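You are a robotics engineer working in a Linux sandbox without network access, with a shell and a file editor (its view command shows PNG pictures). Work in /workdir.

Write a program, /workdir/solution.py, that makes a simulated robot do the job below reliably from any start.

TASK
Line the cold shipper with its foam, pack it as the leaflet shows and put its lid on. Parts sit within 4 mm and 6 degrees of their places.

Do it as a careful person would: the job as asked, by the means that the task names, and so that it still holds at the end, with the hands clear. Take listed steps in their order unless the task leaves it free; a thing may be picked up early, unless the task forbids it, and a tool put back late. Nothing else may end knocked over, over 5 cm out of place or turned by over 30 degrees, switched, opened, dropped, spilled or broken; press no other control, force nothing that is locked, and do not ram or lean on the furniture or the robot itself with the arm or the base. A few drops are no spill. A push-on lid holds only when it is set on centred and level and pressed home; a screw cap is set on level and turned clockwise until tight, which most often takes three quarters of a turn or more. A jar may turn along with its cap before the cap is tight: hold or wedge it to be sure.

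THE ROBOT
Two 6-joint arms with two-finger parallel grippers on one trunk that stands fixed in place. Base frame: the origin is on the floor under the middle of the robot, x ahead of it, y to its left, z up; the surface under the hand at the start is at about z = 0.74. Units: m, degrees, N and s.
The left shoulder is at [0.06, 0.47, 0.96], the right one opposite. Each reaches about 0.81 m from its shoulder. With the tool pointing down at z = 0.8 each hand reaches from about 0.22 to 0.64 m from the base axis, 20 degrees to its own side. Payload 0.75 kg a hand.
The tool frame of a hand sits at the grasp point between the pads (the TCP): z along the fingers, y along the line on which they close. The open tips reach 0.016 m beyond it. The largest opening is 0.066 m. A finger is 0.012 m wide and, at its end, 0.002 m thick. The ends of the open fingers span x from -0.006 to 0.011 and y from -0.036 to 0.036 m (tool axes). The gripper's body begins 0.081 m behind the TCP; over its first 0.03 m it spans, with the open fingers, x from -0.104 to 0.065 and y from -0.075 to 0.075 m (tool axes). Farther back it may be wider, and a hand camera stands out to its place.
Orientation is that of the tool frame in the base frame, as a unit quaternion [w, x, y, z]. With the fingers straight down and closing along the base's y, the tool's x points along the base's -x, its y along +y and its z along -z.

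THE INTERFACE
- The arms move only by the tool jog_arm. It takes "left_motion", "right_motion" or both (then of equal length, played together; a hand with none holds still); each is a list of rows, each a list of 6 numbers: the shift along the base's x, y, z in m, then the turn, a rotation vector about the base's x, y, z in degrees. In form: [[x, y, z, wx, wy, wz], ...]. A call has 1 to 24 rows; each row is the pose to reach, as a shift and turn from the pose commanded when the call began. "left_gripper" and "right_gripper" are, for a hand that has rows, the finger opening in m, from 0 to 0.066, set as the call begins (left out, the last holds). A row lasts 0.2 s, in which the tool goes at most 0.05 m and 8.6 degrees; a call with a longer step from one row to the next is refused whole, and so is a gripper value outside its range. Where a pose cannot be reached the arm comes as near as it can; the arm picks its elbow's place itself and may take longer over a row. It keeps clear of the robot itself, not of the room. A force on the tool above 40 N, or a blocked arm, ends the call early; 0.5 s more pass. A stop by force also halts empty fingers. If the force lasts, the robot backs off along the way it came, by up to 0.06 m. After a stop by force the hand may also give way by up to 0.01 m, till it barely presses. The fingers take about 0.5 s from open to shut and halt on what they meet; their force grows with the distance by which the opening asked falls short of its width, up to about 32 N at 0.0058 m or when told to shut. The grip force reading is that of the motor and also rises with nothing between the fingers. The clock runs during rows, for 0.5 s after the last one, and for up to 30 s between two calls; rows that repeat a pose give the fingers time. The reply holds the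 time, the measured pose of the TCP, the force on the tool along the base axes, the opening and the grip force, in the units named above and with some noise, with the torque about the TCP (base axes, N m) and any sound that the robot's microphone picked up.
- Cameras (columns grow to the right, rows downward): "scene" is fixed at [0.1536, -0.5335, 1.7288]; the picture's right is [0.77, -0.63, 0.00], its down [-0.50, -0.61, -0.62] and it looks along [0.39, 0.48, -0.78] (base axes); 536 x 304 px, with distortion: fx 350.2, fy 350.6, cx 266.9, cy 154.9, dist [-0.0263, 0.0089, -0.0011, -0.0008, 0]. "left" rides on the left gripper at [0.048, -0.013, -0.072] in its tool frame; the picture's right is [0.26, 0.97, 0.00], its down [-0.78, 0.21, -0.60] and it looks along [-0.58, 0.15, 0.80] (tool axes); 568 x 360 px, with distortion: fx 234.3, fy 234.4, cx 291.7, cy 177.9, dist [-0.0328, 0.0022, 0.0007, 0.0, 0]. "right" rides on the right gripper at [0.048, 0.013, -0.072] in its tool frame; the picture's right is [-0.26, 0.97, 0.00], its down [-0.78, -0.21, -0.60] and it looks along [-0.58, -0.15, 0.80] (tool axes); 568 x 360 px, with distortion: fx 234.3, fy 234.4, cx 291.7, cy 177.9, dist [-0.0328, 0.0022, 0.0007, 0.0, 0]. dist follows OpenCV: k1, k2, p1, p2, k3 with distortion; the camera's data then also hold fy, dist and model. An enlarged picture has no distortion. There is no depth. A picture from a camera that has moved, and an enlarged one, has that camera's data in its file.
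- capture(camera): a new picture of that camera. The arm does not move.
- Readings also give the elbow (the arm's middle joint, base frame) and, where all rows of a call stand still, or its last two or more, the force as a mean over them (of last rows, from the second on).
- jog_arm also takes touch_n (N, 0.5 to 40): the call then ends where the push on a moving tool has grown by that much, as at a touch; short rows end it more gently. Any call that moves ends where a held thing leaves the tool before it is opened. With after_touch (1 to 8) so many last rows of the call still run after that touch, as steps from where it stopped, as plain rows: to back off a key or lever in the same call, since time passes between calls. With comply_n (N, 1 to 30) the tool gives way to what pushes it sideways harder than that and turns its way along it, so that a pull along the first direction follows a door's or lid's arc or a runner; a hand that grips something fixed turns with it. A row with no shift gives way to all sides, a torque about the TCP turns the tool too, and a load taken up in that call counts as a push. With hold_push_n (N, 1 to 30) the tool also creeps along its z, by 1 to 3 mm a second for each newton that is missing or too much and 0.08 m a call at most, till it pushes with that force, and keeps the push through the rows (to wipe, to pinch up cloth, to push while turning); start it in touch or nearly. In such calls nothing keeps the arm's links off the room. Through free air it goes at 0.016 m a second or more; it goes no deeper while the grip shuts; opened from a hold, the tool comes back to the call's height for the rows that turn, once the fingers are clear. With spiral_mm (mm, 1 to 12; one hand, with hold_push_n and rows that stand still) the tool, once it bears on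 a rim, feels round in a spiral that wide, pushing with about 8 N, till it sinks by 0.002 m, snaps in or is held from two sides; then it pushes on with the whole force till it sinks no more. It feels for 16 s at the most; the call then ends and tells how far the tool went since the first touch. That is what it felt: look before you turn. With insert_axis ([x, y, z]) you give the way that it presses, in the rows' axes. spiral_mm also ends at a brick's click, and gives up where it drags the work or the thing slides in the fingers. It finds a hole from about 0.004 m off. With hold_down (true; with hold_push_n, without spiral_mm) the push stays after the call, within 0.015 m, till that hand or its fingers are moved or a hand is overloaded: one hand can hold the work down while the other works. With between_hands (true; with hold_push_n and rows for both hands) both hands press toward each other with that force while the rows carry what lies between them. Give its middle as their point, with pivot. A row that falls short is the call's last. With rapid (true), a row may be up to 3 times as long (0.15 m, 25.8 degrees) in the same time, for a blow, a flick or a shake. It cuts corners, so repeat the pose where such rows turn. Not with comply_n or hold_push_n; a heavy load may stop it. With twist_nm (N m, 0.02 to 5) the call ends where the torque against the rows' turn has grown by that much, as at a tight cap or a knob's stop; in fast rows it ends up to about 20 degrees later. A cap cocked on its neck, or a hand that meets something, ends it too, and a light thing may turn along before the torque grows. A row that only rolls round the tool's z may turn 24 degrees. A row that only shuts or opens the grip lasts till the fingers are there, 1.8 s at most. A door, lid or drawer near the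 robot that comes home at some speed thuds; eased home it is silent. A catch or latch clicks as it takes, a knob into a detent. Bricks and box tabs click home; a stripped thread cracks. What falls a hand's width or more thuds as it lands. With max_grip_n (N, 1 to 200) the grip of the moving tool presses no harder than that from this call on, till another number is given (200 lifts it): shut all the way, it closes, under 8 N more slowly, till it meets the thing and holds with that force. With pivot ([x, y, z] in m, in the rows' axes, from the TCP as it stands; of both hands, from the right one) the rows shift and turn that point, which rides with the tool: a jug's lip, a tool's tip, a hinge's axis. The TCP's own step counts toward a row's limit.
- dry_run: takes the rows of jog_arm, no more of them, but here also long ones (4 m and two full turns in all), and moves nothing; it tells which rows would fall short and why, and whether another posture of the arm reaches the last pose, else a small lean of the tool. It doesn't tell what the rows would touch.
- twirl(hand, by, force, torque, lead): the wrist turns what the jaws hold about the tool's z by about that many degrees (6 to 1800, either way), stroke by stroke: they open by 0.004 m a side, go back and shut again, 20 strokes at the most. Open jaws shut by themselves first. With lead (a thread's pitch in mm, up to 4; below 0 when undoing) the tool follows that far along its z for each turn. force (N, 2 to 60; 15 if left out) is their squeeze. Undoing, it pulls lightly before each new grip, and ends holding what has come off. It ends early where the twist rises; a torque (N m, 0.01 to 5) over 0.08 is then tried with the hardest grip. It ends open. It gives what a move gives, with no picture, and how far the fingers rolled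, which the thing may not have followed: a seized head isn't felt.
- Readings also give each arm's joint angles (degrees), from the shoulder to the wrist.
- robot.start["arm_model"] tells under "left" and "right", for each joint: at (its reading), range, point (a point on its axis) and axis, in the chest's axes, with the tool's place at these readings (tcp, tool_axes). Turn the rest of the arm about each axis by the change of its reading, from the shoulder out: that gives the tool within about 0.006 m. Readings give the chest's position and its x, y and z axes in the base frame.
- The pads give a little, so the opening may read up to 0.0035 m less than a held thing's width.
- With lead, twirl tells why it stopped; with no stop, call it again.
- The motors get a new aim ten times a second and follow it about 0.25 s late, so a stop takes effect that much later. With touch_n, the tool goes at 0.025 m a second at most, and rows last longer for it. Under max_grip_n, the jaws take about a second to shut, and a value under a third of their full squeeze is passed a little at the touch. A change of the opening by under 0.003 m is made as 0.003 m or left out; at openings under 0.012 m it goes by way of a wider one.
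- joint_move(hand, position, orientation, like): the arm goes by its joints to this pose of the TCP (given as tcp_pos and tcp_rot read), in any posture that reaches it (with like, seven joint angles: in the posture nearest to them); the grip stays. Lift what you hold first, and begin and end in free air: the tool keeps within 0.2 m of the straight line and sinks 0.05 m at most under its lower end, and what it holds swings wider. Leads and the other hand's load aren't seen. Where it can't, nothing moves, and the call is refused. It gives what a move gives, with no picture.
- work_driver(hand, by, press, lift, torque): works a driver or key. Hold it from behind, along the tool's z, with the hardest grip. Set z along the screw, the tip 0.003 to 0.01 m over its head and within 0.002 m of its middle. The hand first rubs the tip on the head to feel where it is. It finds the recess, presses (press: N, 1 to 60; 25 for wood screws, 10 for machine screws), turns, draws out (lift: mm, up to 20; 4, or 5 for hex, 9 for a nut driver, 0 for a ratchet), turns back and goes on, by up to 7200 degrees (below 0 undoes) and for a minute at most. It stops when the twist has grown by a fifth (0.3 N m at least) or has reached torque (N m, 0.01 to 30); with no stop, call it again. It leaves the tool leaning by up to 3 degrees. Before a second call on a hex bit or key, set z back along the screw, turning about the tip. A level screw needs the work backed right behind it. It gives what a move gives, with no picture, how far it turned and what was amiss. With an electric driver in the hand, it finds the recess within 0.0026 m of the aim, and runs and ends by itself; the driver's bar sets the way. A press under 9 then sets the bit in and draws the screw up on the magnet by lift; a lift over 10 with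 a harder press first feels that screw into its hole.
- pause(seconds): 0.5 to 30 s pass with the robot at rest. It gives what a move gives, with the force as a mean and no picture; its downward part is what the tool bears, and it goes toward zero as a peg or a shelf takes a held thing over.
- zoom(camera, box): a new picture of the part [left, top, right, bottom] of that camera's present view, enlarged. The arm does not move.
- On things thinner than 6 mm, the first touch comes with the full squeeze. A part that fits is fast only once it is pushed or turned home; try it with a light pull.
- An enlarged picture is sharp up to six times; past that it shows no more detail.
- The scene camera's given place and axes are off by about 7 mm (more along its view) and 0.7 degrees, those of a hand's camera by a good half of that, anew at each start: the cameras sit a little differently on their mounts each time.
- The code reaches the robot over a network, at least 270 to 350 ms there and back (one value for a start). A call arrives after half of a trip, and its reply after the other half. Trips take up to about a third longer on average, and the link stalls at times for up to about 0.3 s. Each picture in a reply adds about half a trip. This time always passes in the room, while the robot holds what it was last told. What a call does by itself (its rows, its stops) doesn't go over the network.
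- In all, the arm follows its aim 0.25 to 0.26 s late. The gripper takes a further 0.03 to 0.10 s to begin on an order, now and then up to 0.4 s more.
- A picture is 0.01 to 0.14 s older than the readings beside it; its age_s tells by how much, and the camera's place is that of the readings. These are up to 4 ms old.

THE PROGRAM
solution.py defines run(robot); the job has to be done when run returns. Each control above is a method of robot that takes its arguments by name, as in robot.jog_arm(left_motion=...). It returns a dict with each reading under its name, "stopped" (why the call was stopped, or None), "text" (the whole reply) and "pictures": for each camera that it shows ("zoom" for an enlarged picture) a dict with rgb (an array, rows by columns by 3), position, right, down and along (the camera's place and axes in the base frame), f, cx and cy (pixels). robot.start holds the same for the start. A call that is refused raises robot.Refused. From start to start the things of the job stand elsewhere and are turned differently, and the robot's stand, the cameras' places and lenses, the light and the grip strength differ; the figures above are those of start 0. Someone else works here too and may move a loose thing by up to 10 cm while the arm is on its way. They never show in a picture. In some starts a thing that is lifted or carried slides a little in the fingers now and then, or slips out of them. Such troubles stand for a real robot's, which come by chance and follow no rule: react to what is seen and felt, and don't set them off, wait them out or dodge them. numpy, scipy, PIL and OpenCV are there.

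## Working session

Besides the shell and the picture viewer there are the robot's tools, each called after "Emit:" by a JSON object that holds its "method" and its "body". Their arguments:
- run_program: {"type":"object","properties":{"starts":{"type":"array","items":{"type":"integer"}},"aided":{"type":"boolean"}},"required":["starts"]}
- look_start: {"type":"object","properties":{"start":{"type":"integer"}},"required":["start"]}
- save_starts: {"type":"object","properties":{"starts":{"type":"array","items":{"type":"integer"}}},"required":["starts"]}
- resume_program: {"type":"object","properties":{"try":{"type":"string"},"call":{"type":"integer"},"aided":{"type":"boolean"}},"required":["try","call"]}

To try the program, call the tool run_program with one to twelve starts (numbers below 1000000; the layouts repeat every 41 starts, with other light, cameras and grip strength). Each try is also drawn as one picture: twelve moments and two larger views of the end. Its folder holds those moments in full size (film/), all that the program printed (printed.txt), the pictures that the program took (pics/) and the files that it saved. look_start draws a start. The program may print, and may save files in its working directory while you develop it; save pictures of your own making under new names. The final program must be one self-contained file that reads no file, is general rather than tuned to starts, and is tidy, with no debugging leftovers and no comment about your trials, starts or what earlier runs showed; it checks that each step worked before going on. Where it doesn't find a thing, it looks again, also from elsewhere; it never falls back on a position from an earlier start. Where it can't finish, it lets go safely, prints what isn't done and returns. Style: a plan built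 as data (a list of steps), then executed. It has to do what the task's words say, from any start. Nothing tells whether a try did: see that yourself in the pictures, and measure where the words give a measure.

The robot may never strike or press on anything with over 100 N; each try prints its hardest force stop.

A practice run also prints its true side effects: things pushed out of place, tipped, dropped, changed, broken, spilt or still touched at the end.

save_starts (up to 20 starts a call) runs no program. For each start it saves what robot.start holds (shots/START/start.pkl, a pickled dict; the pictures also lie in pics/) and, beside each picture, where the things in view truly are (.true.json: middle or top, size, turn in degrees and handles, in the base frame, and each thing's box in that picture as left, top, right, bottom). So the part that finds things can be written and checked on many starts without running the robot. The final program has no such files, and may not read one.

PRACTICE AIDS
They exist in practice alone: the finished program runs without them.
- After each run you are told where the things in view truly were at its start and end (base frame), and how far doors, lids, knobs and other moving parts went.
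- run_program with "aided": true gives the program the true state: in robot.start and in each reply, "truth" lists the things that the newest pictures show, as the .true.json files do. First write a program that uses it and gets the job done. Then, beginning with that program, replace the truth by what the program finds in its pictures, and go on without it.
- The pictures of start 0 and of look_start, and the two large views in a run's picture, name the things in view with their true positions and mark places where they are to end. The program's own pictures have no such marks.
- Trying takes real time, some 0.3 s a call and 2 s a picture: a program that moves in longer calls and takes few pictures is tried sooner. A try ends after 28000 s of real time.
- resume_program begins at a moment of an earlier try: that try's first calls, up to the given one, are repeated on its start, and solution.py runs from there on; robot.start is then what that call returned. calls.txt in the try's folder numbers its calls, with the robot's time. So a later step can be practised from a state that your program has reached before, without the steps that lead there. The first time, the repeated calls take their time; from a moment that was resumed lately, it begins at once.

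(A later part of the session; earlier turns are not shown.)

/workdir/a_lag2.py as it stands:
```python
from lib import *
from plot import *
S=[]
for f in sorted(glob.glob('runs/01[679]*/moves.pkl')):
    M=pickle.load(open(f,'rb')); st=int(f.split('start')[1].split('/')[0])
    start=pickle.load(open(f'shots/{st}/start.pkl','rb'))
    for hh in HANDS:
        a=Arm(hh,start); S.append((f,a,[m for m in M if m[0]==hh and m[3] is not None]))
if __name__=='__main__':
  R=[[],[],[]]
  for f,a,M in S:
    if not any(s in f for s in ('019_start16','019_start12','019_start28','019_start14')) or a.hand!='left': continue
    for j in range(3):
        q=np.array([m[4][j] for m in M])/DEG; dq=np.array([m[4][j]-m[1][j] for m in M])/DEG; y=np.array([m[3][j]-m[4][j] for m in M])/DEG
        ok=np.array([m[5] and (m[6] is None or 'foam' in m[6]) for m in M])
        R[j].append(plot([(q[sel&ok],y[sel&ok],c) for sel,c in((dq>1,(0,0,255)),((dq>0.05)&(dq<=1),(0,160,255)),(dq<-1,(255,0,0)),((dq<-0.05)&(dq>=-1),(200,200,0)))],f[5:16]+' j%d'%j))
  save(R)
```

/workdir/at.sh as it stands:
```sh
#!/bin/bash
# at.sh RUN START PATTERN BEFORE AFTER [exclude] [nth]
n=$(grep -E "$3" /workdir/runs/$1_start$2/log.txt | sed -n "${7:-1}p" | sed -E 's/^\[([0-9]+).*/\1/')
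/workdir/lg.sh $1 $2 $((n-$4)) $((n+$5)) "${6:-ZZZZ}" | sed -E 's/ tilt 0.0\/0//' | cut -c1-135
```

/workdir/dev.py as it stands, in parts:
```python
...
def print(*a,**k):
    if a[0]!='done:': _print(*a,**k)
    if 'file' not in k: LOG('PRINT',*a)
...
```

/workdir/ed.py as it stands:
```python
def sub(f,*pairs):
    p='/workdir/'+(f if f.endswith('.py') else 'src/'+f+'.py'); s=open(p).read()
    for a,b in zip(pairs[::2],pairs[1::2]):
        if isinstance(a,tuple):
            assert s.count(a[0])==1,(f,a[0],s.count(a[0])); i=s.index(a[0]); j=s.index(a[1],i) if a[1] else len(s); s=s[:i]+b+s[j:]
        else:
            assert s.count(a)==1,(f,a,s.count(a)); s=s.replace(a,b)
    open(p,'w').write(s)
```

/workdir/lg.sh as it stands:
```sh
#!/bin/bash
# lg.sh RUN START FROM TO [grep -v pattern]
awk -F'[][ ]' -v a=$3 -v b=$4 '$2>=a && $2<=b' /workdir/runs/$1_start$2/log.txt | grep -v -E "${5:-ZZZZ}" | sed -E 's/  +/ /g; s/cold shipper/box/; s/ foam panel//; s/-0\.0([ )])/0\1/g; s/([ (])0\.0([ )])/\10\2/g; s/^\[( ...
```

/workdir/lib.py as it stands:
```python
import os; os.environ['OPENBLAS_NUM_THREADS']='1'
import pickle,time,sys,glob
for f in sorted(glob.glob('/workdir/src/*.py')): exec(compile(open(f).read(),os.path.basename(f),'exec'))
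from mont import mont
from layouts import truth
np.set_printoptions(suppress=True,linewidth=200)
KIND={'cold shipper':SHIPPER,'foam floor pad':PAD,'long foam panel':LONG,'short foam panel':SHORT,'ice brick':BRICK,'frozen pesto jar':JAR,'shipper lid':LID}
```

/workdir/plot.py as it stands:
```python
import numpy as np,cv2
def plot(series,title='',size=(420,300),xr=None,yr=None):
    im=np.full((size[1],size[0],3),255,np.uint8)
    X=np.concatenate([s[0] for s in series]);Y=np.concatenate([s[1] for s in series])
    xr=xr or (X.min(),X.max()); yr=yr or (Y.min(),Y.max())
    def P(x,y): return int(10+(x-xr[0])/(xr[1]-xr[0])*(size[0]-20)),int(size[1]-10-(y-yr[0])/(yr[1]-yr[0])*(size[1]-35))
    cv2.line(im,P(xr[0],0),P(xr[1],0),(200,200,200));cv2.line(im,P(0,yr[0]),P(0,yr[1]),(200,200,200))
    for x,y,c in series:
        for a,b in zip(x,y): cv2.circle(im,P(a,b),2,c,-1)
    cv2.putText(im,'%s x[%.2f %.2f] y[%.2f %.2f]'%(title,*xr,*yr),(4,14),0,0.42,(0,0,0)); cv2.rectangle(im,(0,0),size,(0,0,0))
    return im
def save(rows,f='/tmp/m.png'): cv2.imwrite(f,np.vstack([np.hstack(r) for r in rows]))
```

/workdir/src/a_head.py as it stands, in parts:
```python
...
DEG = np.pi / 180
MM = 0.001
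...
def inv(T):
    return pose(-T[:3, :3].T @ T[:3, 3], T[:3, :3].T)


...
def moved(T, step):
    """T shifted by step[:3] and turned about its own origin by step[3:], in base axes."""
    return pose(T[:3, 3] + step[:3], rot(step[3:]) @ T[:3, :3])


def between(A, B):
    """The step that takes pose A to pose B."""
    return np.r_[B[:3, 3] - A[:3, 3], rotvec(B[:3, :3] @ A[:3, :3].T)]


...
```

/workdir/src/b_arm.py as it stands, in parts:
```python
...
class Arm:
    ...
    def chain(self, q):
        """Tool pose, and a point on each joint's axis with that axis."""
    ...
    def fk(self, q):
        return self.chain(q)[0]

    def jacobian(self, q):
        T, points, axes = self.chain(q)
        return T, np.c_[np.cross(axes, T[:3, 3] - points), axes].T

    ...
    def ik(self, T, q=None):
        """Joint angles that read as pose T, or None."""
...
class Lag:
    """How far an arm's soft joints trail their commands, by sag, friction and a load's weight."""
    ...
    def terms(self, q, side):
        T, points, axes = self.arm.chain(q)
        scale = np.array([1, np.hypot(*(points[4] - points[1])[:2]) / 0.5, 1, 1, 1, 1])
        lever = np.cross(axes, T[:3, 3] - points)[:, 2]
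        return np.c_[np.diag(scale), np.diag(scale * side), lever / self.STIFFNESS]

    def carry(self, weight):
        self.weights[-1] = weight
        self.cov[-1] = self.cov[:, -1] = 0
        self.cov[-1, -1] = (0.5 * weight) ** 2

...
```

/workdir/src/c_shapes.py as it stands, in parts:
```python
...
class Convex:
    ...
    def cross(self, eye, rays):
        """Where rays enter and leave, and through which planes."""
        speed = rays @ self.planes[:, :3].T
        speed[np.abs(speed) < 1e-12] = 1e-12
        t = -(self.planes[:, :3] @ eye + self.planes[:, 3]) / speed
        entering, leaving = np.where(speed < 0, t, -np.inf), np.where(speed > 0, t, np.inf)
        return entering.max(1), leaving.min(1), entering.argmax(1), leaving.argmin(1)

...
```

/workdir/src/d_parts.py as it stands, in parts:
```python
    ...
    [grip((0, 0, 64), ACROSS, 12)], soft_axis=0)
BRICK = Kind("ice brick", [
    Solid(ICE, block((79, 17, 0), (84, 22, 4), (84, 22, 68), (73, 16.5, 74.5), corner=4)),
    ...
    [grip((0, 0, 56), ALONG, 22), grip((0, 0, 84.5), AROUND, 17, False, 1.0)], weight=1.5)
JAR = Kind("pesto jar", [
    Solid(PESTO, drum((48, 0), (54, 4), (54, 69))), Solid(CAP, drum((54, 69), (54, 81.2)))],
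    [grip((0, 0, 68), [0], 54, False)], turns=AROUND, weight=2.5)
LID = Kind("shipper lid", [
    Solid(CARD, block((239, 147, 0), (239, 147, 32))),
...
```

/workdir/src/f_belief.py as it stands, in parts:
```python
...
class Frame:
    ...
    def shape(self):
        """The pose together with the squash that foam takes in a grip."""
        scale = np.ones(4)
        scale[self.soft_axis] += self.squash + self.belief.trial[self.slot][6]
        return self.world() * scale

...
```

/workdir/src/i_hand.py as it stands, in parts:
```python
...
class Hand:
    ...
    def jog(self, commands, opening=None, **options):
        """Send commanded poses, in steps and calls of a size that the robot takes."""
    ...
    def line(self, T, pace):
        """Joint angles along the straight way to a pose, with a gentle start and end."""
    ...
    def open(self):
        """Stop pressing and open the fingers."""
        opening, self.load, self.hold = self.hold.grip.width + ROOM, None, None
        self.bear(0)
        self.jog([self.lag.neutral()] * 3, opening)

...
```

View /tmp/m.png

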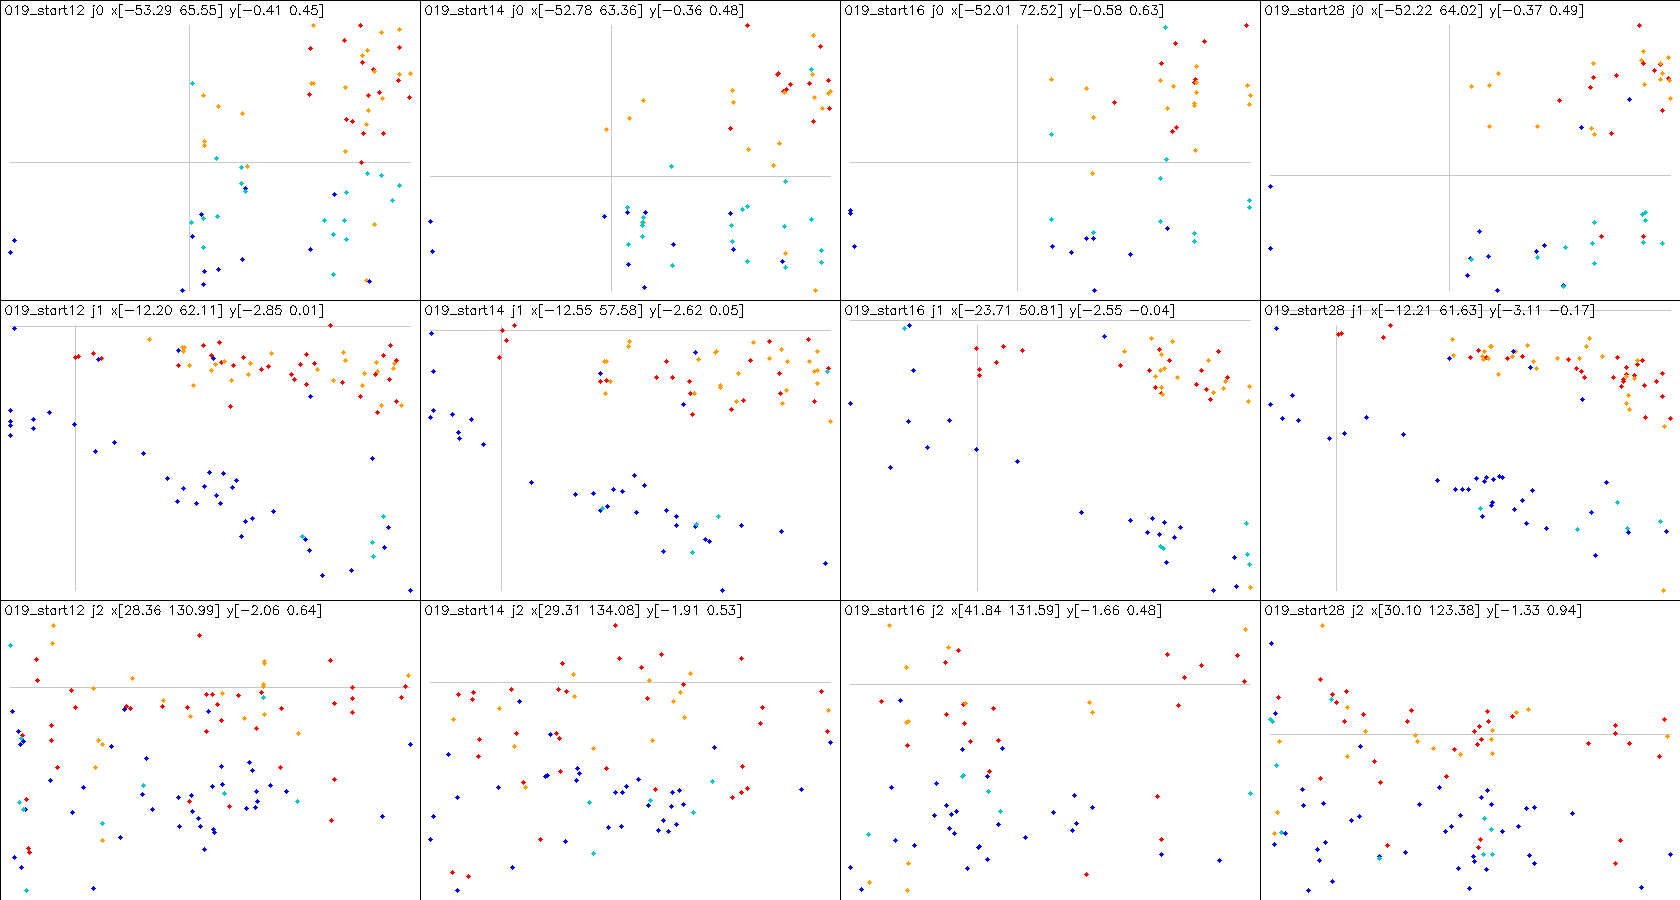

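```bash
cd /workdir && cat > a_lag3.py <<'E'
from a_lag2 import *
R=[[],[],[],[]]; AC=[]
U=np.repeat([MM,DEG],3)
for f,a,M in S:
    lag=Lag(a); side=np.zeros(6); rows=[]
    for h,q0,qt,C,q,free,load,W in M:
        # direction at the end of the straight way
        T0,T1=a.fk(q0),a.fk(q); qq=a.ik(moved(T1,0.1*between(T1,T0)),q) if np.abs(q-q0).max()>5*DEG else q0
        if qq is None: qq=q0
        d=q-qq; sure=np.abs(d)>0.08*DEG
        side=np.where(sure,np.sign(d),0)
        lag.weights[-1]={None:0,'ice brick':1.5,'pesto jar':2.5,'shipper lid':.5}.get(load,0.1)
        J=a.jacobian(q)[1]
        if free and sure[:3].all(): rows.append((lag.terms(q,side),J,C-q-lag.terms(q,side)@lag.weights,side,between(T0,T1)))
    E=np.array([J@r for t,J,r,s,d in rows])/U
    E0=E-E.mean(0); AC.append([[np.mean(E0[k:,j]*E0[:len(E0)-k,j]) for k in (0,1,2,4,8)] for j in range(6)])
    if any(s in f for s in ('019_start16','019_start12','019_start28','019_start14')) and a.hand=='left':
        n=np.arange(len(E)); up=np.array([r[3][1]<0 for r in rows])
        for i,j in enumerate((0,2,3,4)): R[i].append(plot([(n[up],E[up,j],(255,0,0)),(n[~up],E[~up,j],(0,0,255))],f[5:16]+' c%d'%j,(420,220)))
save(R); print(np.mean(AC,0).round(3))
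E
python3 a_lag3.py
```

```text
[[ 1.028  0.124  0.068  0.099 -0.018]
 [ 0.995  0.114  0.07   0.015  0.034]
 [ 8.359  4.656  3.81   2.766 -0.254]
 [ 0.05   0.011  0.004  0.003 -0.002]
 [ 0.063  0.003  0.001  0.     0.001]
 [ 0.043  0.    -0.002 -0.001  0.   ]]
```

View /tmp/m.png

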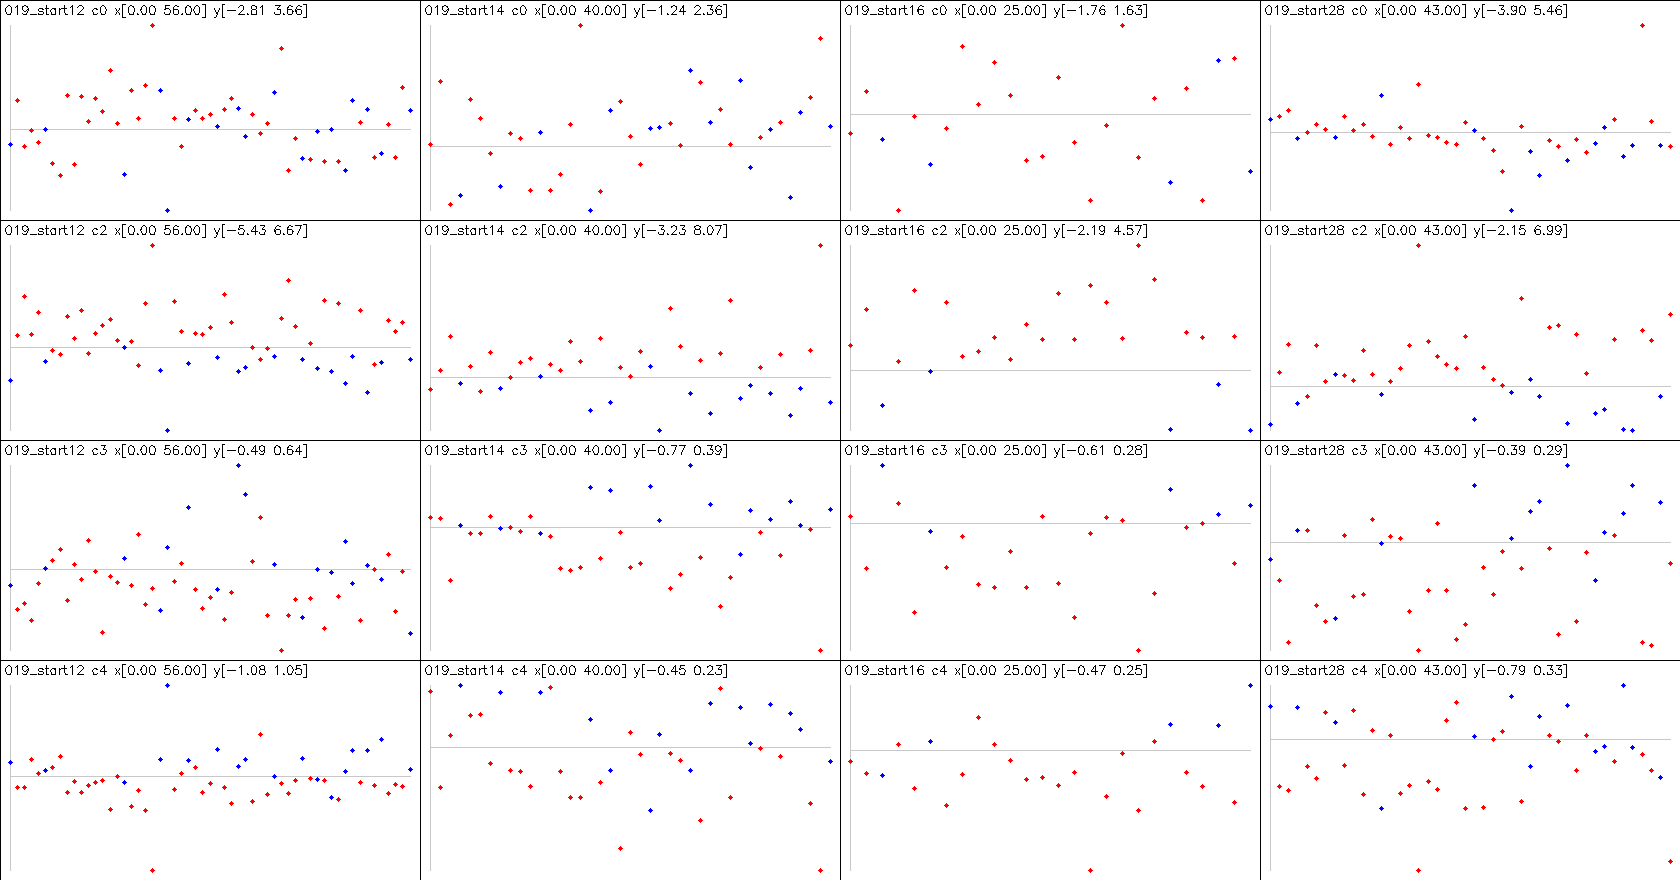

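```bash
cd /workdir && cat > a_lag4.py <<'E'
from a_lag2 import *
U=np.repeat([MM,DEG],3); D=[]
for n,(f,a,M) in enumerate(S):
    for h,q0,qt,C,q,free,load,W in M:
        T0,T1=a.fk(q0),a.fk(q); qq=a.ik(moved(T1,0.1*between(T1,T0)),q) if np.abs(q-q0).max()>5*DEG else q0
        if qq is None: qq=q0
        d=q-qq; sure=np.abs(d)>0.1*DEG; side=np.where(sure,np.sign(d),0)
        if not(free and sure[1:3].all()): continue
        T,P,A=a.chain(q); J=a.jacobian(q)[1]
        lev=lambda p:np.cross(A,p-P)[:,2]
        D.append(dict(n=n,J=J,y=C-q,side=side,tcp=lev(T[:3,3]),wr=lev(P[4])*(np.arange(6)<3),el=lev(P[2])*(np.arange(6)<2),load=load,dq=q-q0))
pickle.dump(D,open('/tmp/D.pkl','wb'))
E
python3 a_lag4.py; cat > a_lag5.py <<'E'
import numpy as np,pickle
np.set_printoptions(suppress=True,linewidth=200,precision=3)
DEG=np.pi/180;MM=.001;U=np.repeat([MM,DEG],3);D=pickle.load(open('/tmp/D.pkl','rb'));I=np.eye(6)
Wt={None:0,'ice brick':1.5,'pesto jar':2.5,'shipper lid':.5}
def old(d):
    sc=np.array([1,-d['wr'][1]/.5,1,1,1,1]); return np.c_[np.diag(sc),np.diag(sc*d['side']),d['tcp']/np.array([60,220,290,60,100,15])*Wt.get(d['load'],.1)/DEG]
def new(d):
    s=d['side'];c=[I[1]*d['wr'],I[1]*d['el'],I[1]*(d['tcp']-d['wr']),I[1],I[2]*d['wr'],I[2]*(d['tcp']-d['wr']),I[2],I[3]*d['tcp'],I[4]*d['tcp'],I[4],I[3],I[0],I[5]]
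    return np.array(c+[x*s for x in c]+[d['tcp']/np.array([60,220,290,60,100,15])*(d['load']==l)/DEG*k for k in (1,s) for l in('ice brick','pesto jar','shipper lid')]).T
def fit(feat,show=True):
    X=np.array([feat(d) for d in D]);Y=np.array([d['y'] for d in D])/DEG;J=np.array([d['J'] for d in D])*DEG/U[:,None]
    L=[]
    for d,j in zip(D,J):
        C=np.diag(np.r_[.7,.7,1.2,.17,.17,.17]**2)+j@np.diag((np.array([.2,.5,.3,.1,.06,.25])*(d['side']==0))**2)@j.T; L.append(np.linalg.inv(np.linalg.cholesky(C))@j)
    L=np.array(L);A=L@X;b=(L@Y[...,None])[...,0];w=np.ones(len(D))
    for _ in range(4):
        c=np.linalg.lstsq((A*w[:,None,None]).reshape(-1,A.shape[2]),(b*w[:,None]).ravel(),rcond=None)[0]; r=b-A@c; w=1/np.sqrt(1+np.sum(r**2,1)/15)
    E=(J@(Y-X@c)[...,None])[...,0];n=np.array([d['n'] for d in D]);s1=np.array([d['side'][1] for d in D]);ez=E[:,2].copy();P=[]
    for k in set(n):
        B=np.c_[np.ones(len(n)),s1][n==k];p=np.linalg.lstsq(B,ez[n==k],rcond=None)[0];ez[n==k]-=B@p;P.append(p)
    print(feat.__name__,len(D),'robust sd',1.48*np.median(abs(E),0),'z within run',1.48*np.median(abs(ez)),ez.std(),'run sd',1.48*np.median(np.abs(P),0)); return c,E,ez
if __name__=='__main__':
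    print(fit(old)[0]);c,E,ez=fit(new);print(c[:26].reshape(2,13),c[26:])
    dq=np.array([d['dq'][1] for d in D])/DEG
    for lo,hi in((-99,-8),(-8,-3),(-3,-1),(-1,0),(0,.4),(.4,1),(1,3),(3,8),(8,99)): s=(dq>lo)&(dq<hi);print(lo,hi,s.sum(),np.median(ez[s]).round(2),ez[s].std().round(2))
E
python3 a_lag5.py
```

```text
old 3383 robust sd [1.148 1.261 0.875 0.187 0.175 0.249] z within run 0.9079812015280959 2.72202143093775 run sd [0.331 0.312]
[-0.002 -1.276 -0.517  0.04  -0.058 -0.002  0.281  0.756  0.459  0.088  0.081  0.262  0.881]
new 3383 robust sd [1.127 1.201 0.748 0.153 0.152 0.251] z within run 0.7658217857432327 2.6645737512836645 run sd [0.231 0.227]
[[ 1.886  1.172  0.743 -0.032  1.863  0.361 -0.037  2.604  1.874 -0.004  0.011 -0.    -0.001]
 [-0.499 -1.091 -0.133  0.268 -0.19  -0.048  0.389  0.369 -0.04   0.078  0.071  0.283  0.263]] [ 1.441  1.8    0.568 -0.421 -0.308 -0.157]
-99 -8 580 -0.03 2.58
-8 -3 530 0.16 2.34
-3 -1 376 0.21 2.83
-1 0 188 0.03 6.18
0 0.4 277 -0.06 4.44
0.4 1 380 -0.31 1.08
1 3 392 -0.24 1.18
3 8 152 -0.21 0.7
8 99 508 -0.12 0.7
```

```bash
cd /workdir && cat > a_lag6.py <<'E'
from a_lag2 import *
from scipy.optimize import least_squares
U=np.repeat([MM,DEG],3); D=[]
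Wt={None:0,'ice brick':1.5,'pesto jar':2.0,'shipper lid':.6}
for n,(f,a,M) in enumerate(S):
    for h,q0,qt,C,q,free,load,W in M:
        if not free: continue
        T0,T1=a.fk(q0),a.fk(q); 
        if np.abs(q-q0).max()>5*DEG:
            qq=a.ik(moved(T1,0.03*between(T1,T0)),q)
            if qq is None or np.any(((q-qq)*(q-q0))[:3]<0): continue
        T,P,A=a.chain(q); J=a.jacobian(q)[1]
        lev=lambda p:np.cross(A,p-P)[:,2]
        D.append((n,J*DEG/U[:,None],C/DEG,q/DEG,q0/DEG,qt/DEG,lev(T[:3,3]),lev(P[4])*(np.arange(6)<3),lev(P[2])*(np.arange(6)<2),Wt.get(load,.1)))
n,J,C,q,q0,qt,tcp,wr,el,w=map(np.array,zip(*D))
def pred(p):
    tau=el*p[0]+wr*p[1]+tcp*(p[2]+w[:,None]); K=np.r_[1,p[3:7],1]
    sag=tau*K; F=p[7:13]+np.abs(sag)*np.r_[0,p[13:15],0,0,0]
    return np.clip(q0,C-sag-F,C-sag+F)
def res(p): return (J@(pred(p)-q)[...,None])[...,0]
p0=np.r_[3,3,2,.3,.3,1,1,.28,.27,.39,.08,.07,.26,.4,.1]
r=least_squares(lambda p:(res(p)/[.7,.7,.9,.17,.17,.17]).ravel(),p0,loss='soft_l1');print(r.x.round(3),len(D))
E=res(r.x); A=(J@(qt-q)[...,None])[...,0]
for nm,e in(('fixed',E),('actual',A)): print(nm,e.std(0).round(2),np.percentile(abs(e[:,2]),[50,90,99,100]).round(1))
print('autocorr',[np.round([np.mean(np.clip(E[k:,j],-3,3)*np.clip(E[:len(E)-k,j],-3,3)) for k in (0,1,2,8)],3) for j in range(6)])
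print('per run mean',np.std([E[n==k].mean(0) for k in set(n)],0).round(2))
for i in np.argsort(-abs(E[:,2]))[:12]: print(S[n[i]][0][5:16],E[i,:3].round(1),'dq',(q-q0)[i,:3].round(1),'q',q[i,:3].round(0),w[i],'act',A[i,2].round(1))
E
python3 a_lag6.py
```

```text
[5.436 6.851 2.828 0.206 0.201 0.961 0.594 0.299 0.164 0.366 0.095 0.087 0.266 0.476 0.164] 3631
fixed [0.86 0.87 2.37 0.21 0.19 0.21] [ 0.5  1.5  7.9 36. ]
actual [0.82 0.85 2.27 0.24 0.22 0.18] [ 0.7  2.   5.4 36.4]
autocorr [array([0.647, 0.183, 0.099, 0.054]), array([0.622, 0.165, 0.091, 0.063]), array([0.961, 0.209, 0.106, 0.037]), array([0.044, 0.019, 0.016, 0.003]), array([0.036, 0.01 , 0.007, 0.001]), array([0.042, 0.004, 0.002, 0.002])]
per run mean [0.24 0.28 0.18 0.06 0.05 0.04]
016_start15 [ 2.3  1.4 36. ] dq [-8.7 -8.5 13.9] q [45. 14. 98.] 1.5 act 33.6
016_start15 [ 2.3 -1.7 35.6] dq [-0.2 -1.4  1.1] q [54. 22. 84.] 1.5 act 33.6
016_start15 [ 1.8 -0.3 35.3] dq [-0.4 -1.2  0.5] q [ 45.  12. 100.] 1.5 act 32.3
016_start15 [ 3.1 -0.7 35. ] dq [-0.2 -0.6  1.8] q [ 45.  13. 100.] 1.5 act 32.4
016_start15 [ 1.2 -0.6 34.9] dq [-0.1 -5.6 -2.8] q [62. 51. 37.] 1.5 act 36.4
016_start15 [ 1.3 -1.  34.8] dq [-0.3 -0.7  1.8] q [54. 24. 83.] 1.5 act 33.2
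016_start15 [ 2.4  0.6 34.6] dq [ 0.1 -0.  -0. ] q [ 41.  10. 109.] 1.5 act 30.7
016_start15 [ 2.8  0.4 34.5] dq [-0.  -0.2  0.1] q [ 41.  10. 109.] 1.5 act 30.1
016_start15 [ 1.9  0.4 34.3] dq [0.2 0.3 0.1] q [ 41.  10. 109.] 1.5 act 30.7
016_start15 [ 2.4  1.2 34.1] dq [-6.1 -4.4  6.7] q [ 39.   8. 107.] 1.5 act 31.2
016_start15 [ 2.5  0.2 33.7] dq [-0.  -0.1 -0.1] q [ 41.  10. 109.] 1.5 act 29.0
016_start15 [ -4.1   6.7 -12.9] dq [-0.1  0.1  0. ] q [43. 21. 99.] 1.5 act -2.5
```

```bash
cd /workdir && cat >> a_lag6.py <<'E'
print()
for k in sorted(set(n)):
    if '016_start15' in S[k][0]: continue
    e=E[n==k,2];a=A[n==k,2]; bad=np.flatnonzero(abs(a)>4.5)
    if len(bad) and '016' not in S[k][0]:
        i=bad[0]; print(S[k][0][5:16],len(bad),'model',e[max(i-3,0):i+7].round(0),'act',a[max(i-3,0):i+7].round(0),'q',q[n==k][i,1:3].round(0),w[n==k][i])
E
python3 a_lag6.py | tail -n +19
```

```text
017_start0/ 3 model [ 0. -1. -1.  8.  4. -3. -0.  1. -0.  0.] act [-1. -2.  0.  8.  0. -6. -1.  1. -1.  1.] q [56. 37.] 0.0
017_start1/ 4 model [ 0.  1. -1.  1. -0.  2. -2.  4. -7.  0.] act [ 0. -1.  0.  6. -2. -0. -2.  5. -9.  1.] q [57. 44.] 0.0
017_start15 1 model [ 1. -0. -1.  3. -2.  1.  0. -1. -0.] act [ 1. -1. -0.  5. -3. -0. -1.  0. -0.] q [42. 57.] 0.6
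017_start23 4 model [-1. -0.  3. -6.  1.  4. -5. -3.  0. -6.] act [-3. -1.  4. -7.  4.  3. -5. -1.  2. -4.] q [63. 38.] 0.0
017_start7/ 1 model [-0.  1.  0.  5. -1. -1. -2. -0.  0.  0.] act [ 0.  1. -0.  5. -3. -2. -1. -0.  0.  2.] q [49. 55.] 0.1
017_start7/ 1 model [-1. -0. -0.  4.  1. -1. -1.  1.  1.] act [-0. -1.  6.  4. -1.  1. -1.  1.  0.] q [60. 35.] 0.0
019_start12 2 model [ 1.  1.  1.  5. -1.  4.  5. -2. -1. -0.] act [ 0. -0.  1.  5. -3.  4.  2. -6. -1. -0.] q [58. 33.] 0.0
019_start14 1 model [-1. -0. -1.  6. -2. -0. -1. -9. -0.  0.] act [ 2. -1.  4.  7. -3.  0. -1. -0. -0. -2.] q [54. 39.] 0.0
019_start16 1 model [ 0.  0.  2. -3.  0.  1. -3.  2. -1.  1.] act [ 1.  0.  3. -5.  1.  2. -4.  3. -2.  2.] q [46. 46.] 0.1
019_start23 3 model [ 0. -0.  1.  5. -4. -2.  1. -0.  1. -1.] act [ 1. -2.  1.  5. -5. -1. -0.  0.  1. -1.] q [58. 34.] 0.0
019_start23 1 model [ 0.  0. -1.  4. -1.  0. -0.  0.  2. -0.] act [ 1. -1. -0.  5. -3. -1. -2.  1.  2.  0.] q [52. 47.] 0.0
019_start28 4 model [ 4.  3. -2. -2. -3. -1. -1.  1.  0.  1.] act [ 0.  4. -4.  5. -5. -1. -0.  1. -0.  2.] q [61. 32.] 0.0
019_start4/ 1 model [-1.  1. -1.  6.  2.  2.  2. -0.  2.  2.] act [ 2. -0. -2.  7.  0.  1.  1. -0.  1.  1.] q [58. 51.] 0.0
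019_start5/ 2 model [-0. -0. -1. -2. -1.  0. 11.  0.  1.  0.] act [ 0. -0. -1.  5. -3. -0.  9.  1.  2. -0.] q [57. 32.] 0.0
019_start7/ 1 model [ 1. -2. -2.  1.  1.  1.  0. -0. -0.  1.] act [ 2. -1. -3.  6. -1.  0. -0. -0. -0.  1.] q [44. 59.] 0.0
```

```bash
cd /workdir && python3 - <<'E'
from ed import sub
sub('b_arm',('class Lag:',''),'''class Lag:
    """How far an arm's soft joints trail their commands, by sag and by friction."""

    WEIGHTS = np.array([5.44, 6.85, 2.83])  # newtons that hang on the elbow, wrist and tool
    GIVE = np.array([0, 0.206, 0.201, 0.96, 0.59, 0]) * DEG  # sag for a newton metre
    FRICTION = np.array([0.3, 0.164, 0.366, 0.095, 0.087, 0.266]) * DEG
    BINDING = np.array([0, 0.476, 0.164, 0, 0, 0])  # how friction grows with the sag
    LESSON = np.repeat([3 * MM, 0.6 * DEG], 3)  # the most that one move teaches

    def __init__(self, arm):
        self.arm, self.rest, self.load = arm, arm.q, 0.0
        self.side, self.offset = np.zeros(6), np.zeros(6)

    def neutral(self):
        """The command that leaves the arm where it is without pushing on anything."""
        self.rest, self.side = self.arm.q, np.zeros(6)
        return self.lead(self.rest)

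    def lead(self, q):
        """The commanded pose that takes the joints on to q."""
        self.side = np.clip(self.side + (q - self.rest) / (0.03 * DEG), -1, 1)
        self.rest = q
        T, points, axes = self.arm.chain(q)
        levers = np.cross(axes, np.r_[points[[2, 4]], [T[:3, 3]]][:, None] - points)[..., 2]
        levers *= np.arange(6) < [[2], [3], [6]]
        sag = self.GIVE * ((self.WEIGHTS + (0, 0, self.load)) @ levers)
        friction = self.FRICTION + self.BINDING * np.abs(sag)
        return moved(self.arm.fk(q + sag + self.side * friction), self.offset)

    def learn(self, miss):
        """Make up in part for what a move through free air has left over."""
        self.offset += 0.2 * np.clip(miss, -self.LESSON, self.LESSON)
''')
sub('i_hand','''        before = self.arm.q
        commands = [self.lag.lead(q) for q in self.line(T, pace)]
        self.jog([self.arm.fk(q) for q in commands], opening)
''','''        self.lag.rest = self.arm.q
        self.jog([self.lag.lead(q) for q in self.line(T, pace)], opening)
''','self.lag.learn(commands[-1], np.linalg.norm(self.arm.q - before))','self.lag.learn(miss)',
'''abs(weight - self.lag.weights[-1]), 1.5))
        self.lag.carry(weight)''','''abs(weight - self.lag.load), 1.5))
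        self.lag.load = weight''')
sub('d_parts','weight=2.5','weight=2.0','weight=0.5','weight=0.6')
E
grep -nE "GRASP|PLACED|PRINT" runs/019_start0/log.txt | cut -c1-150 | head -20; ./at.sh 019 0 "PLACED foam" 0 14 "glide" 1
```

```text
44:[19 45] GRASP cold shipper left (0.446 0.116 0.808) head -7 lean 10 w3
55:[36 85] GRASP foam floor pad left (0.384 0.380 0.812) head 7 lean 20 w12
105:[76 132] PRINT trouble: the cold shipper is not where it was
215:[134 240] PRINT trouble: not found: cold shipper, foam floor pad
322:[189 338] PRINT trouble: not found: cold shipper, foam floor pad
431:[245 438] PRINT trouble: not found: cold shipper, foam floor pad
537:[300 536] PRINT trouble: not found: cold shipper, foam floor pad
649:[356 637] PRINT trouble: not found: cold shipper, foam floor pad
761:[412 738] PRINT trouble: not found: cold shipper, foam floor pad
764:[415 758] PRINT NOT done: lay the floor pad in
765:[415 758] PRINT NOT done: stand the first long panel in
766:[415 758] PRINT NOT done: stand the second long panel in
767:[415 758] PRINT NOT done: stand the first short panel in
768:[415 758] PRINT NOT done: stand the second short panel in
769:[415 758] PRINT NOT done: put the first ice brick in its slot
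770:[415 758] PRINT NOT done: put the second ice brick in its slot
771:[415 758] PRINT NOT done: put the first jar in its pocket
772:[415 758] PRINT NOT done: put the second jar in its pocket
773:[415 758] PRINT NOT done: put the lid on
774:[415 758] PRINT calls 415 pics 281 clock 758 real 787 cpu 165
8 fit box [s4] q0.96 w0.94 s24 z1.9 d(1.2 8.8 0 0.0 0 -7.9) err(5.0 -5.9 0) yaw -0.9
8 search box 3 (0.445 0.042) -8
8 fit box [s4] q0.96 w0.94 s24 z1.7 d(0.2 0.4 0 0.0 0 0) err(5.3 -5.6 0) yaw -0.9
9 fit rack [s5] q0.88 w0.86 s28 z0.9 d(-4.8 1.7 0 0.0 0 -0.5) 
9 mem ra:86/94 lo:95/21 lo:77/33 sh:98/19 sh:99/20
9 fit rack [s5] q0.83 w0.82 s26 z1.0 d(5.0 -2.2 0 0.0 0 -0.5) 
9 mem ra:83/97 lo:95/23 lo:95/35 sh:68/19 sh:59/19
9 search rack 3 (0.592 0.375) -90
9 fit rack [s5] q0.88 w0.86 s27 z0.9 d(-0.2 0 0.0 0 0.0 0) 
9 mem ra:86/94 lo:95/21 lo:77/33 sh:98/19 sh:99/20
10 fit foam floor pad [s6] q0.97 w0.96 s35 z1.1 d(0 2.6 0 0 0.0 5.6) err(8.5 -1.5 0) yaw -0.4
10 search foam floor pad 3 (0.399 0.379) -84
10 fit foam floor pad [s6] q0.98 w0.96 s35 z0.9 d(-0.1 -0.2 0 0 0.0 0) err(8.3 -1.5 0) yaw -0.4
11 fit shipper lid [s7] q1.00 w1.00 s38 z1.0 d(2.4 3.9 0 0 0.0 -8.9) err(1.4 -5.3 0) yaw -0.9
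11 search shipper lid 3 (0.745 -0.289) -99
11 fit shipper lid [s7] q1.00 w1.00 s38 z0.3 d(0.4 0.3 0 0 0.0 0) err(1.6 -5.7 0) yaw -0.9
12 fit ice brick [s8] q0.99 w0.99 s41 z0.3 d(-1.7 -0.8 0 0 0 -1.3) err(3.0 -3.2 0.5) yaw -0.3
12 search ice brick 3 (0.403 -0.114) 14
12 fit ice brick [s8] q0.99 w0.99 s41 z0.3 d(-0.1 0 0 0 0 0) err(3.0 -3.3 0.5) yaw -0.3
13 fit ice brick [s9] q1.00 w1.00 s41 z0.5 d(-1.0 0.2 0 0 0 4.0) err(2.9 -5.5 0.5) yaw -1.0
13 search ice brick 3 (0.512 -0.124) 4
13 fit ice brick [s9] q1.00 w1.00 s41 z0.3 d(-0.1 0.1 0 0 0.0 0) err(2.8 -5.5 0.5) yaw -1.0
14 fit pesto jar [s10] q0.95 w0.94 s41 z0.9 d(1.7 -0.5 0 0 0 -3.0) err(1.9 -5.2 -0.4) yaw 0
14 search pesto jar 3 (0.501 -0.299) -10
14 fit pesto jar [s10] q0.95 w0.93 s41 z1.0 d(0.1 -0.1 0 0 0 -2.8) err(2.0 -5.3 -0.4) yaw 0
```

```bash
cd /workdir && ./lg.sh 019 0 52 72 | sed -E 's/ tilt 0.0\/0//' | cut -c1-130 | head -40
```

```text
52 fit box [l23, s24, r25] q0.94 w0.93 s62 z1.7 d(0.1 -0.3 0 0.0 0 0.0) err(-2.5 -1.5 0) yaw 0.8
52 fit foam floor pad [l23, s24, r25] q0.93 w0.90 s103 z2.8 d(0.3 0.3 -0.1 0.3 -0.5 -0.3) sq-0.43 err(-2.0 -1.1 0.2) yaw 0.7 tilt 
52 REL est(-0.5 2.3 146.2) yaw -0.1 tilt 0.6 true(-0.3 2.0 146.0) yaw 0 tilt 1
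53 glide l (377 90 902) by (-3 -0 -13) miss (0.8 0.3 -0.5 0 0.2 0.3) F (1 -0 3) w5.7
55 fit box [l26, r27] q0.94 w0.92 s42 z4.9 d(0.2 0.1 0 0 0 0) err(-2.3 -1.4 0) yaw 0.7
55 fit foam floor pad [l26, r27] q0.93 w0.90 s65 z1.0 d(0.1 -0.1 -0.1 -0.1 -0.1 0.1) sq-0.43 err(-1.7 -1.7 0.4) yaw 0.7 tilt 0.3/0
55 REL est(-0.5 -1.6 132.4) yaw 0 tilt 0.3 true(-0.7 -2.1 132.0) yaw 0 tilt 0
56 glide l (378 90 899) by (2 -1 -2) miss (1.9 -0.5 1.4 -0.5 -0.2 0.2) F (-2 4 1) w5.7
57 glide l (378 90 899) by (2 -1 1) miss (-0.4 2.8 -2.2 0.2 0.3 0.1) F (-0 -1 -4) w5.7
58 glide l (378 90 899) by (-0 3 -2) miss (-1.7 1.1 -2.0 0.1 0.1 0) F (4 -7 -1) w5.7
59 glide l (378 90 899) by (-2 1 -2) miss (-0.7 -0.3 0 -0.2 -0.1 -0.1) F (5 -6 -1) w5.7
60 glide l (378 90 879) by (-1 -0 -20) miss (1.0 0 -1.7 0.2 0 0.0) F (1 -1 3) w5.7
62 glide l (376 91 940) by (0 0 60) miss (1.0 0.5 -0.5 0.2 0 0.2) F (0 -1 -4) w37.8
65 fit box [l28, s29, r30] q0.47 w0.45 s56 z2.6 BAD d(0.1 -0.2 0 0 0 0.1) err(-2.4 -1.6 0) yaw 0.8
65 fit box [l28, s29, r30] q0.42 w0.44 s50 z6.7 BAD d(0.1 -0.1 0 0.0 0 0.1) err(-2.3 -1.5 0) yaw 0.8
67 fit box [s32] q0.63 w0.60 s26 z4.8 d(5.2 -4.3 0 0 0 0) err(-2.3 -1.3 0) yaw 0.8
67 mem co:92/50 fo:40/69
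67 fit box [s32] q0.24 w0.20 s9 z2.7 BAD d(0.5 -39.0 0 0 0 -2.3) err(-47.6 -26.7 0) yaw 28.4
67 fit box [s32] q0.39 w0.38 s18 z3.4 BAD d(17.6 -40.5 0 0 0.0 26.0) err(-11.3 -0.6 0) yaw -3.3
68 fit box [s33] q0.44 w0.41 s20 z6.2 BAD d(-2.7 -12.0 0 0 0 -14.8) err(-54.3 -42.3 0) yaw -89.1
69 fit box [s34] q0.62 w0.58 s25 z5.5 d(-10.6 2.7 0 0 0.0 0) err(-7.8 -44.4 0) yaw 0.7
69 mem co:62/36 fo:64/104
69 fit box [s34] q0.44 w0.42 s19 z6.2 BAD d(-19.6 -25.1 0 0 0 15.0) err(-54.0 -41.4 0) yaw -89.2
69 fit box [s34] q0.22 w0.17 s9 z2.3 BAD d(-29.7 -50.5 0 0 0 -7.1) err(-41.1 -62.0 0) yaw 38.7
70 fit box [s35] q0.31 w0.33 s13 z2.2 BAD d(1.9 7.4 0 0 0.0 4.4) err(-135.0 -14.0 0) yaw 5.1
70 fit box [s35] q0.29 w0.28 s11 z2.8 BAD d(16.5 38.6 0 0.0 0 3.5) err(-101.5 28.4 0) yaw 49.2
70 search box 31 none
71 search box 36 none
```

```bash
cd /workdir && grep -lE "left the fingers|leaves the|slipped|has left" runs/*/log.txt; for f in $(grep -lE "left the fingers|leaves the|slipped|has left" runs/01[4-9]*/log.txt); do echo $f; grep -E "GRASP|glide|left the|slipped|has left" $f | grep -m1 -B3 -E "left the|slipped|has left" | cut -c1-150; done
```

```text
(no output)
```

```bash
cd /workdir && cat runs/01[3-9]*/log.txt | grep -E "PRINT trouble" | sed -E 's/^\[[0-9 ]+\] //' | cut -c1-110 | sed -E 's/[0-9.-]+/N/g' | sort | uniq -c | sort -rn | head -30
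```

```text
     13 PRINT trouble: the right hand cannot reach [ N N  N]
      9 PRINT trouble: the foam floor pad is not where it was
      7 PRINT trouble: the right hand cannot reach [N N N]
      6 PRINT trouble: the fingers did not close on the short foam panel
      6 PRINT trouble: the fingers did not close on the ice brick
      6 PRINT trouble: not found: cold shipper, foam floor pad
      6 PRINT trouble: no hand can bring the short foam panel to its seat
      3 PRINT trouble: the fingers did not close on the foam floor pad
      2 PRINT trouble: the right hand cannot reach [ N N   N]
      1 PRINT trouble: the short foam panel is not where it was
      1 PRINT trouble: the shipper has been moved
      1 PRINT trouble: the right hand cannot reach [ N N  N ]
      1 PRINT trouble: the pesto jar has been moved
      1 PRINT trouble: the left hand was held back
      1 PRINT trouble: the foam floor pad has been moved
      1 PRINT trouble: the fingers did not get down around the long foam panel
      1 PRINT trouble: the cold shipper is not where it was
      1 PRINT trouble: the cold shipper has been moved
      1 PRINT trouble: stopped in row N (right hand): the held thing left the tool; the commanded pose is now the meas
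      1 PRINT trouble: stopped in row N (left hand): the held thing left the tool; the commanded pose is now the measu
```

```bash
cd /workdir && for f in $(grep -lE "held thing left" runs/*/log.txt); do echo $f; grep -E "GRASP|glide|held thing left" $f | grep -m1 -B3 -E "held thing left" | cut -c1-210; done
```

```text
runs/016_start5/log.txt
[364 594]  glide r (493 -260 816) by (0 0 -26) miss (0.9 0.7 -0.2 0.3 0.0 -0.2) F (1 1 3) w65.9
[367 598]  glide r (492 -260 839) by (0 0 25) miss (0.8 -0.7 -0.7 -0.1 0.3 -0.0) F (0 -1 -6) w53.1
[368 602]  glide l (265 225 1000) by (-119 180 2) miss (0.7 -1.0 1.3 -0.2 -0.2 -0.2) F (3 -5 2) w65.8
[369 605] TEXT jog_arm ['heard: thud', 'stopped in row 6 (right hand): the held thing left the tool; the commanded pose is now the measured one']
runs/017_start5/log.txt
[240 404]  glide l (381 -80 863) by (3 2 -27) miss (-0.4 -0.1 0.4 -0.1 0.1 0.3) F (0 -2 3) w43.0
[241 405]  glide l (381 -80 853) by (-0 -0 -10) miss (-0.1 0.6 -0.6 0.1 -0.0 0.1) F (-0 -0 3) w43.0
[242 407]  glide l (381 -80 833) by (-0 1 -21) miss (-0.1 -0.5 -0.8 0.0 -0.1 -0.1) F (0 -1 3) w43.0
[245 411] TEXT jog_arm ['stopped in row 5 (left hand): the held thing left the tool; the commanded pose is now the measured one']
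runs/019_start7/log.txt
[415 688]  glide r (375 -377 842) by (-0 -1 -10) miss (-0.1 0.1 -0.4 -0.1 0.2 -0.2) F (1 1 4) w65.9
[416 690]  glide r (375 -377 816) by (-0 0 -27) miss (0.6 -0.0 -0.3 -0.2 0.1 0.2) F (1 -0 3) w65.9
[419 694]  glide r (374 -377 840) by (0 0 25) miss (-0.7 -0.1 0.7 0.1 -0.2 0.3) F (0 0 -6) w51.9
[420 696] TEXT jog_arm ['stopped in row 6 (right hand): the held thing left the tool; the commanded pose is now the measured one']
```

```bash
cd /workdir && ./lg.sh 019 16 253 264 "glide" | cut -c1-120 | head -12; cat a_mem.py
```

```text
253 fit box [l122, s123, r124] q0.66 w0.74 s74 z8.7 d(11.0 1.0 0 0 0 -0.5) err(-5.7 -4.4 0) yaw -0.2 tilt 0.0/0
253 mem co:85/113 fo:80/140 lo:96/41 lo:100/16 sh:33/18
253 fit box [l122, s123, r124] q0.77 w0.74 s75 z4.6 d(11.3 0.9 0 0 0 -0.5) err(-5.5 -4.5 0) yaw -0.2 tilt 0.0/0
253 mem co:86/113 fo:78/150 lo:97/41 lo:100/16 sh:25/16
253 PLACED short est(100.1 -1.2 64.5) yaw 0 tilt 1.6 true(80.4 0.4 59.0) yaw 0 tilt 38
253 GRASP short right (0.460 -0.022 0.847) head 84 lean 21 w18
258 fit box [r125, s126, l127] q0.77 w0.73 s77 z4.6 d(0.5 -0.5 0 0 0 0.1) err(-5.0 -5.1 0) yaw 0 tilt 0.0/0
258 mem co:86/165 fo:78/195 lo:94/58 lo:100/13 sh:12/22
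258 fit box [r125, s126, l127] q0.77 w0.74 s77 z4.5 d(0.5 -0.5 0 0 0 0.2) err(-5.1 -5.1 0) yaw 0 tilt 0.0/0
258 mem co:86/165 fo:78/195 lo:94/58 lo:100/13 sh:10/21
262 fit box [r128] q0.54 w0.52 s15 z2.8 BAD d(0 -0.1 0 0 0 -0.3) err(-5.1 -5.1 0) yaw -0.4 tilt 0.0/0
import glob,re,sys,numpy as np,collections
D=collections.defaultdict(list)
for f in sorted(glob.glob(f'runs/{sys.argv[1]}_*/log.txt')):
    L=open(f).read().split('\n')
    for i,l in enumerate(L):
        if 'PLACED' in l:
            m=next(x for x in L[i::-1] if ' mem ' in x); ms=re.findall(r'(\w+):(\d+)/(\d+)',m); name=l.split('PLACED ')[1][:2]; lid='lid' in l
            for k,q,n in ms: D[(k,lid)].append((int(q),int(n),f.split('/')[1][9:]+'@'+l.split()[0][1:]))
for k,v in D.items():
    v=[x for x in v if x[1]>=25]
    if v: print(k,len(v),'median %d n %d'%(np.median([x[0] for x in v]),np.median([x[1] for x in v])),sorted(v)[:4])
```

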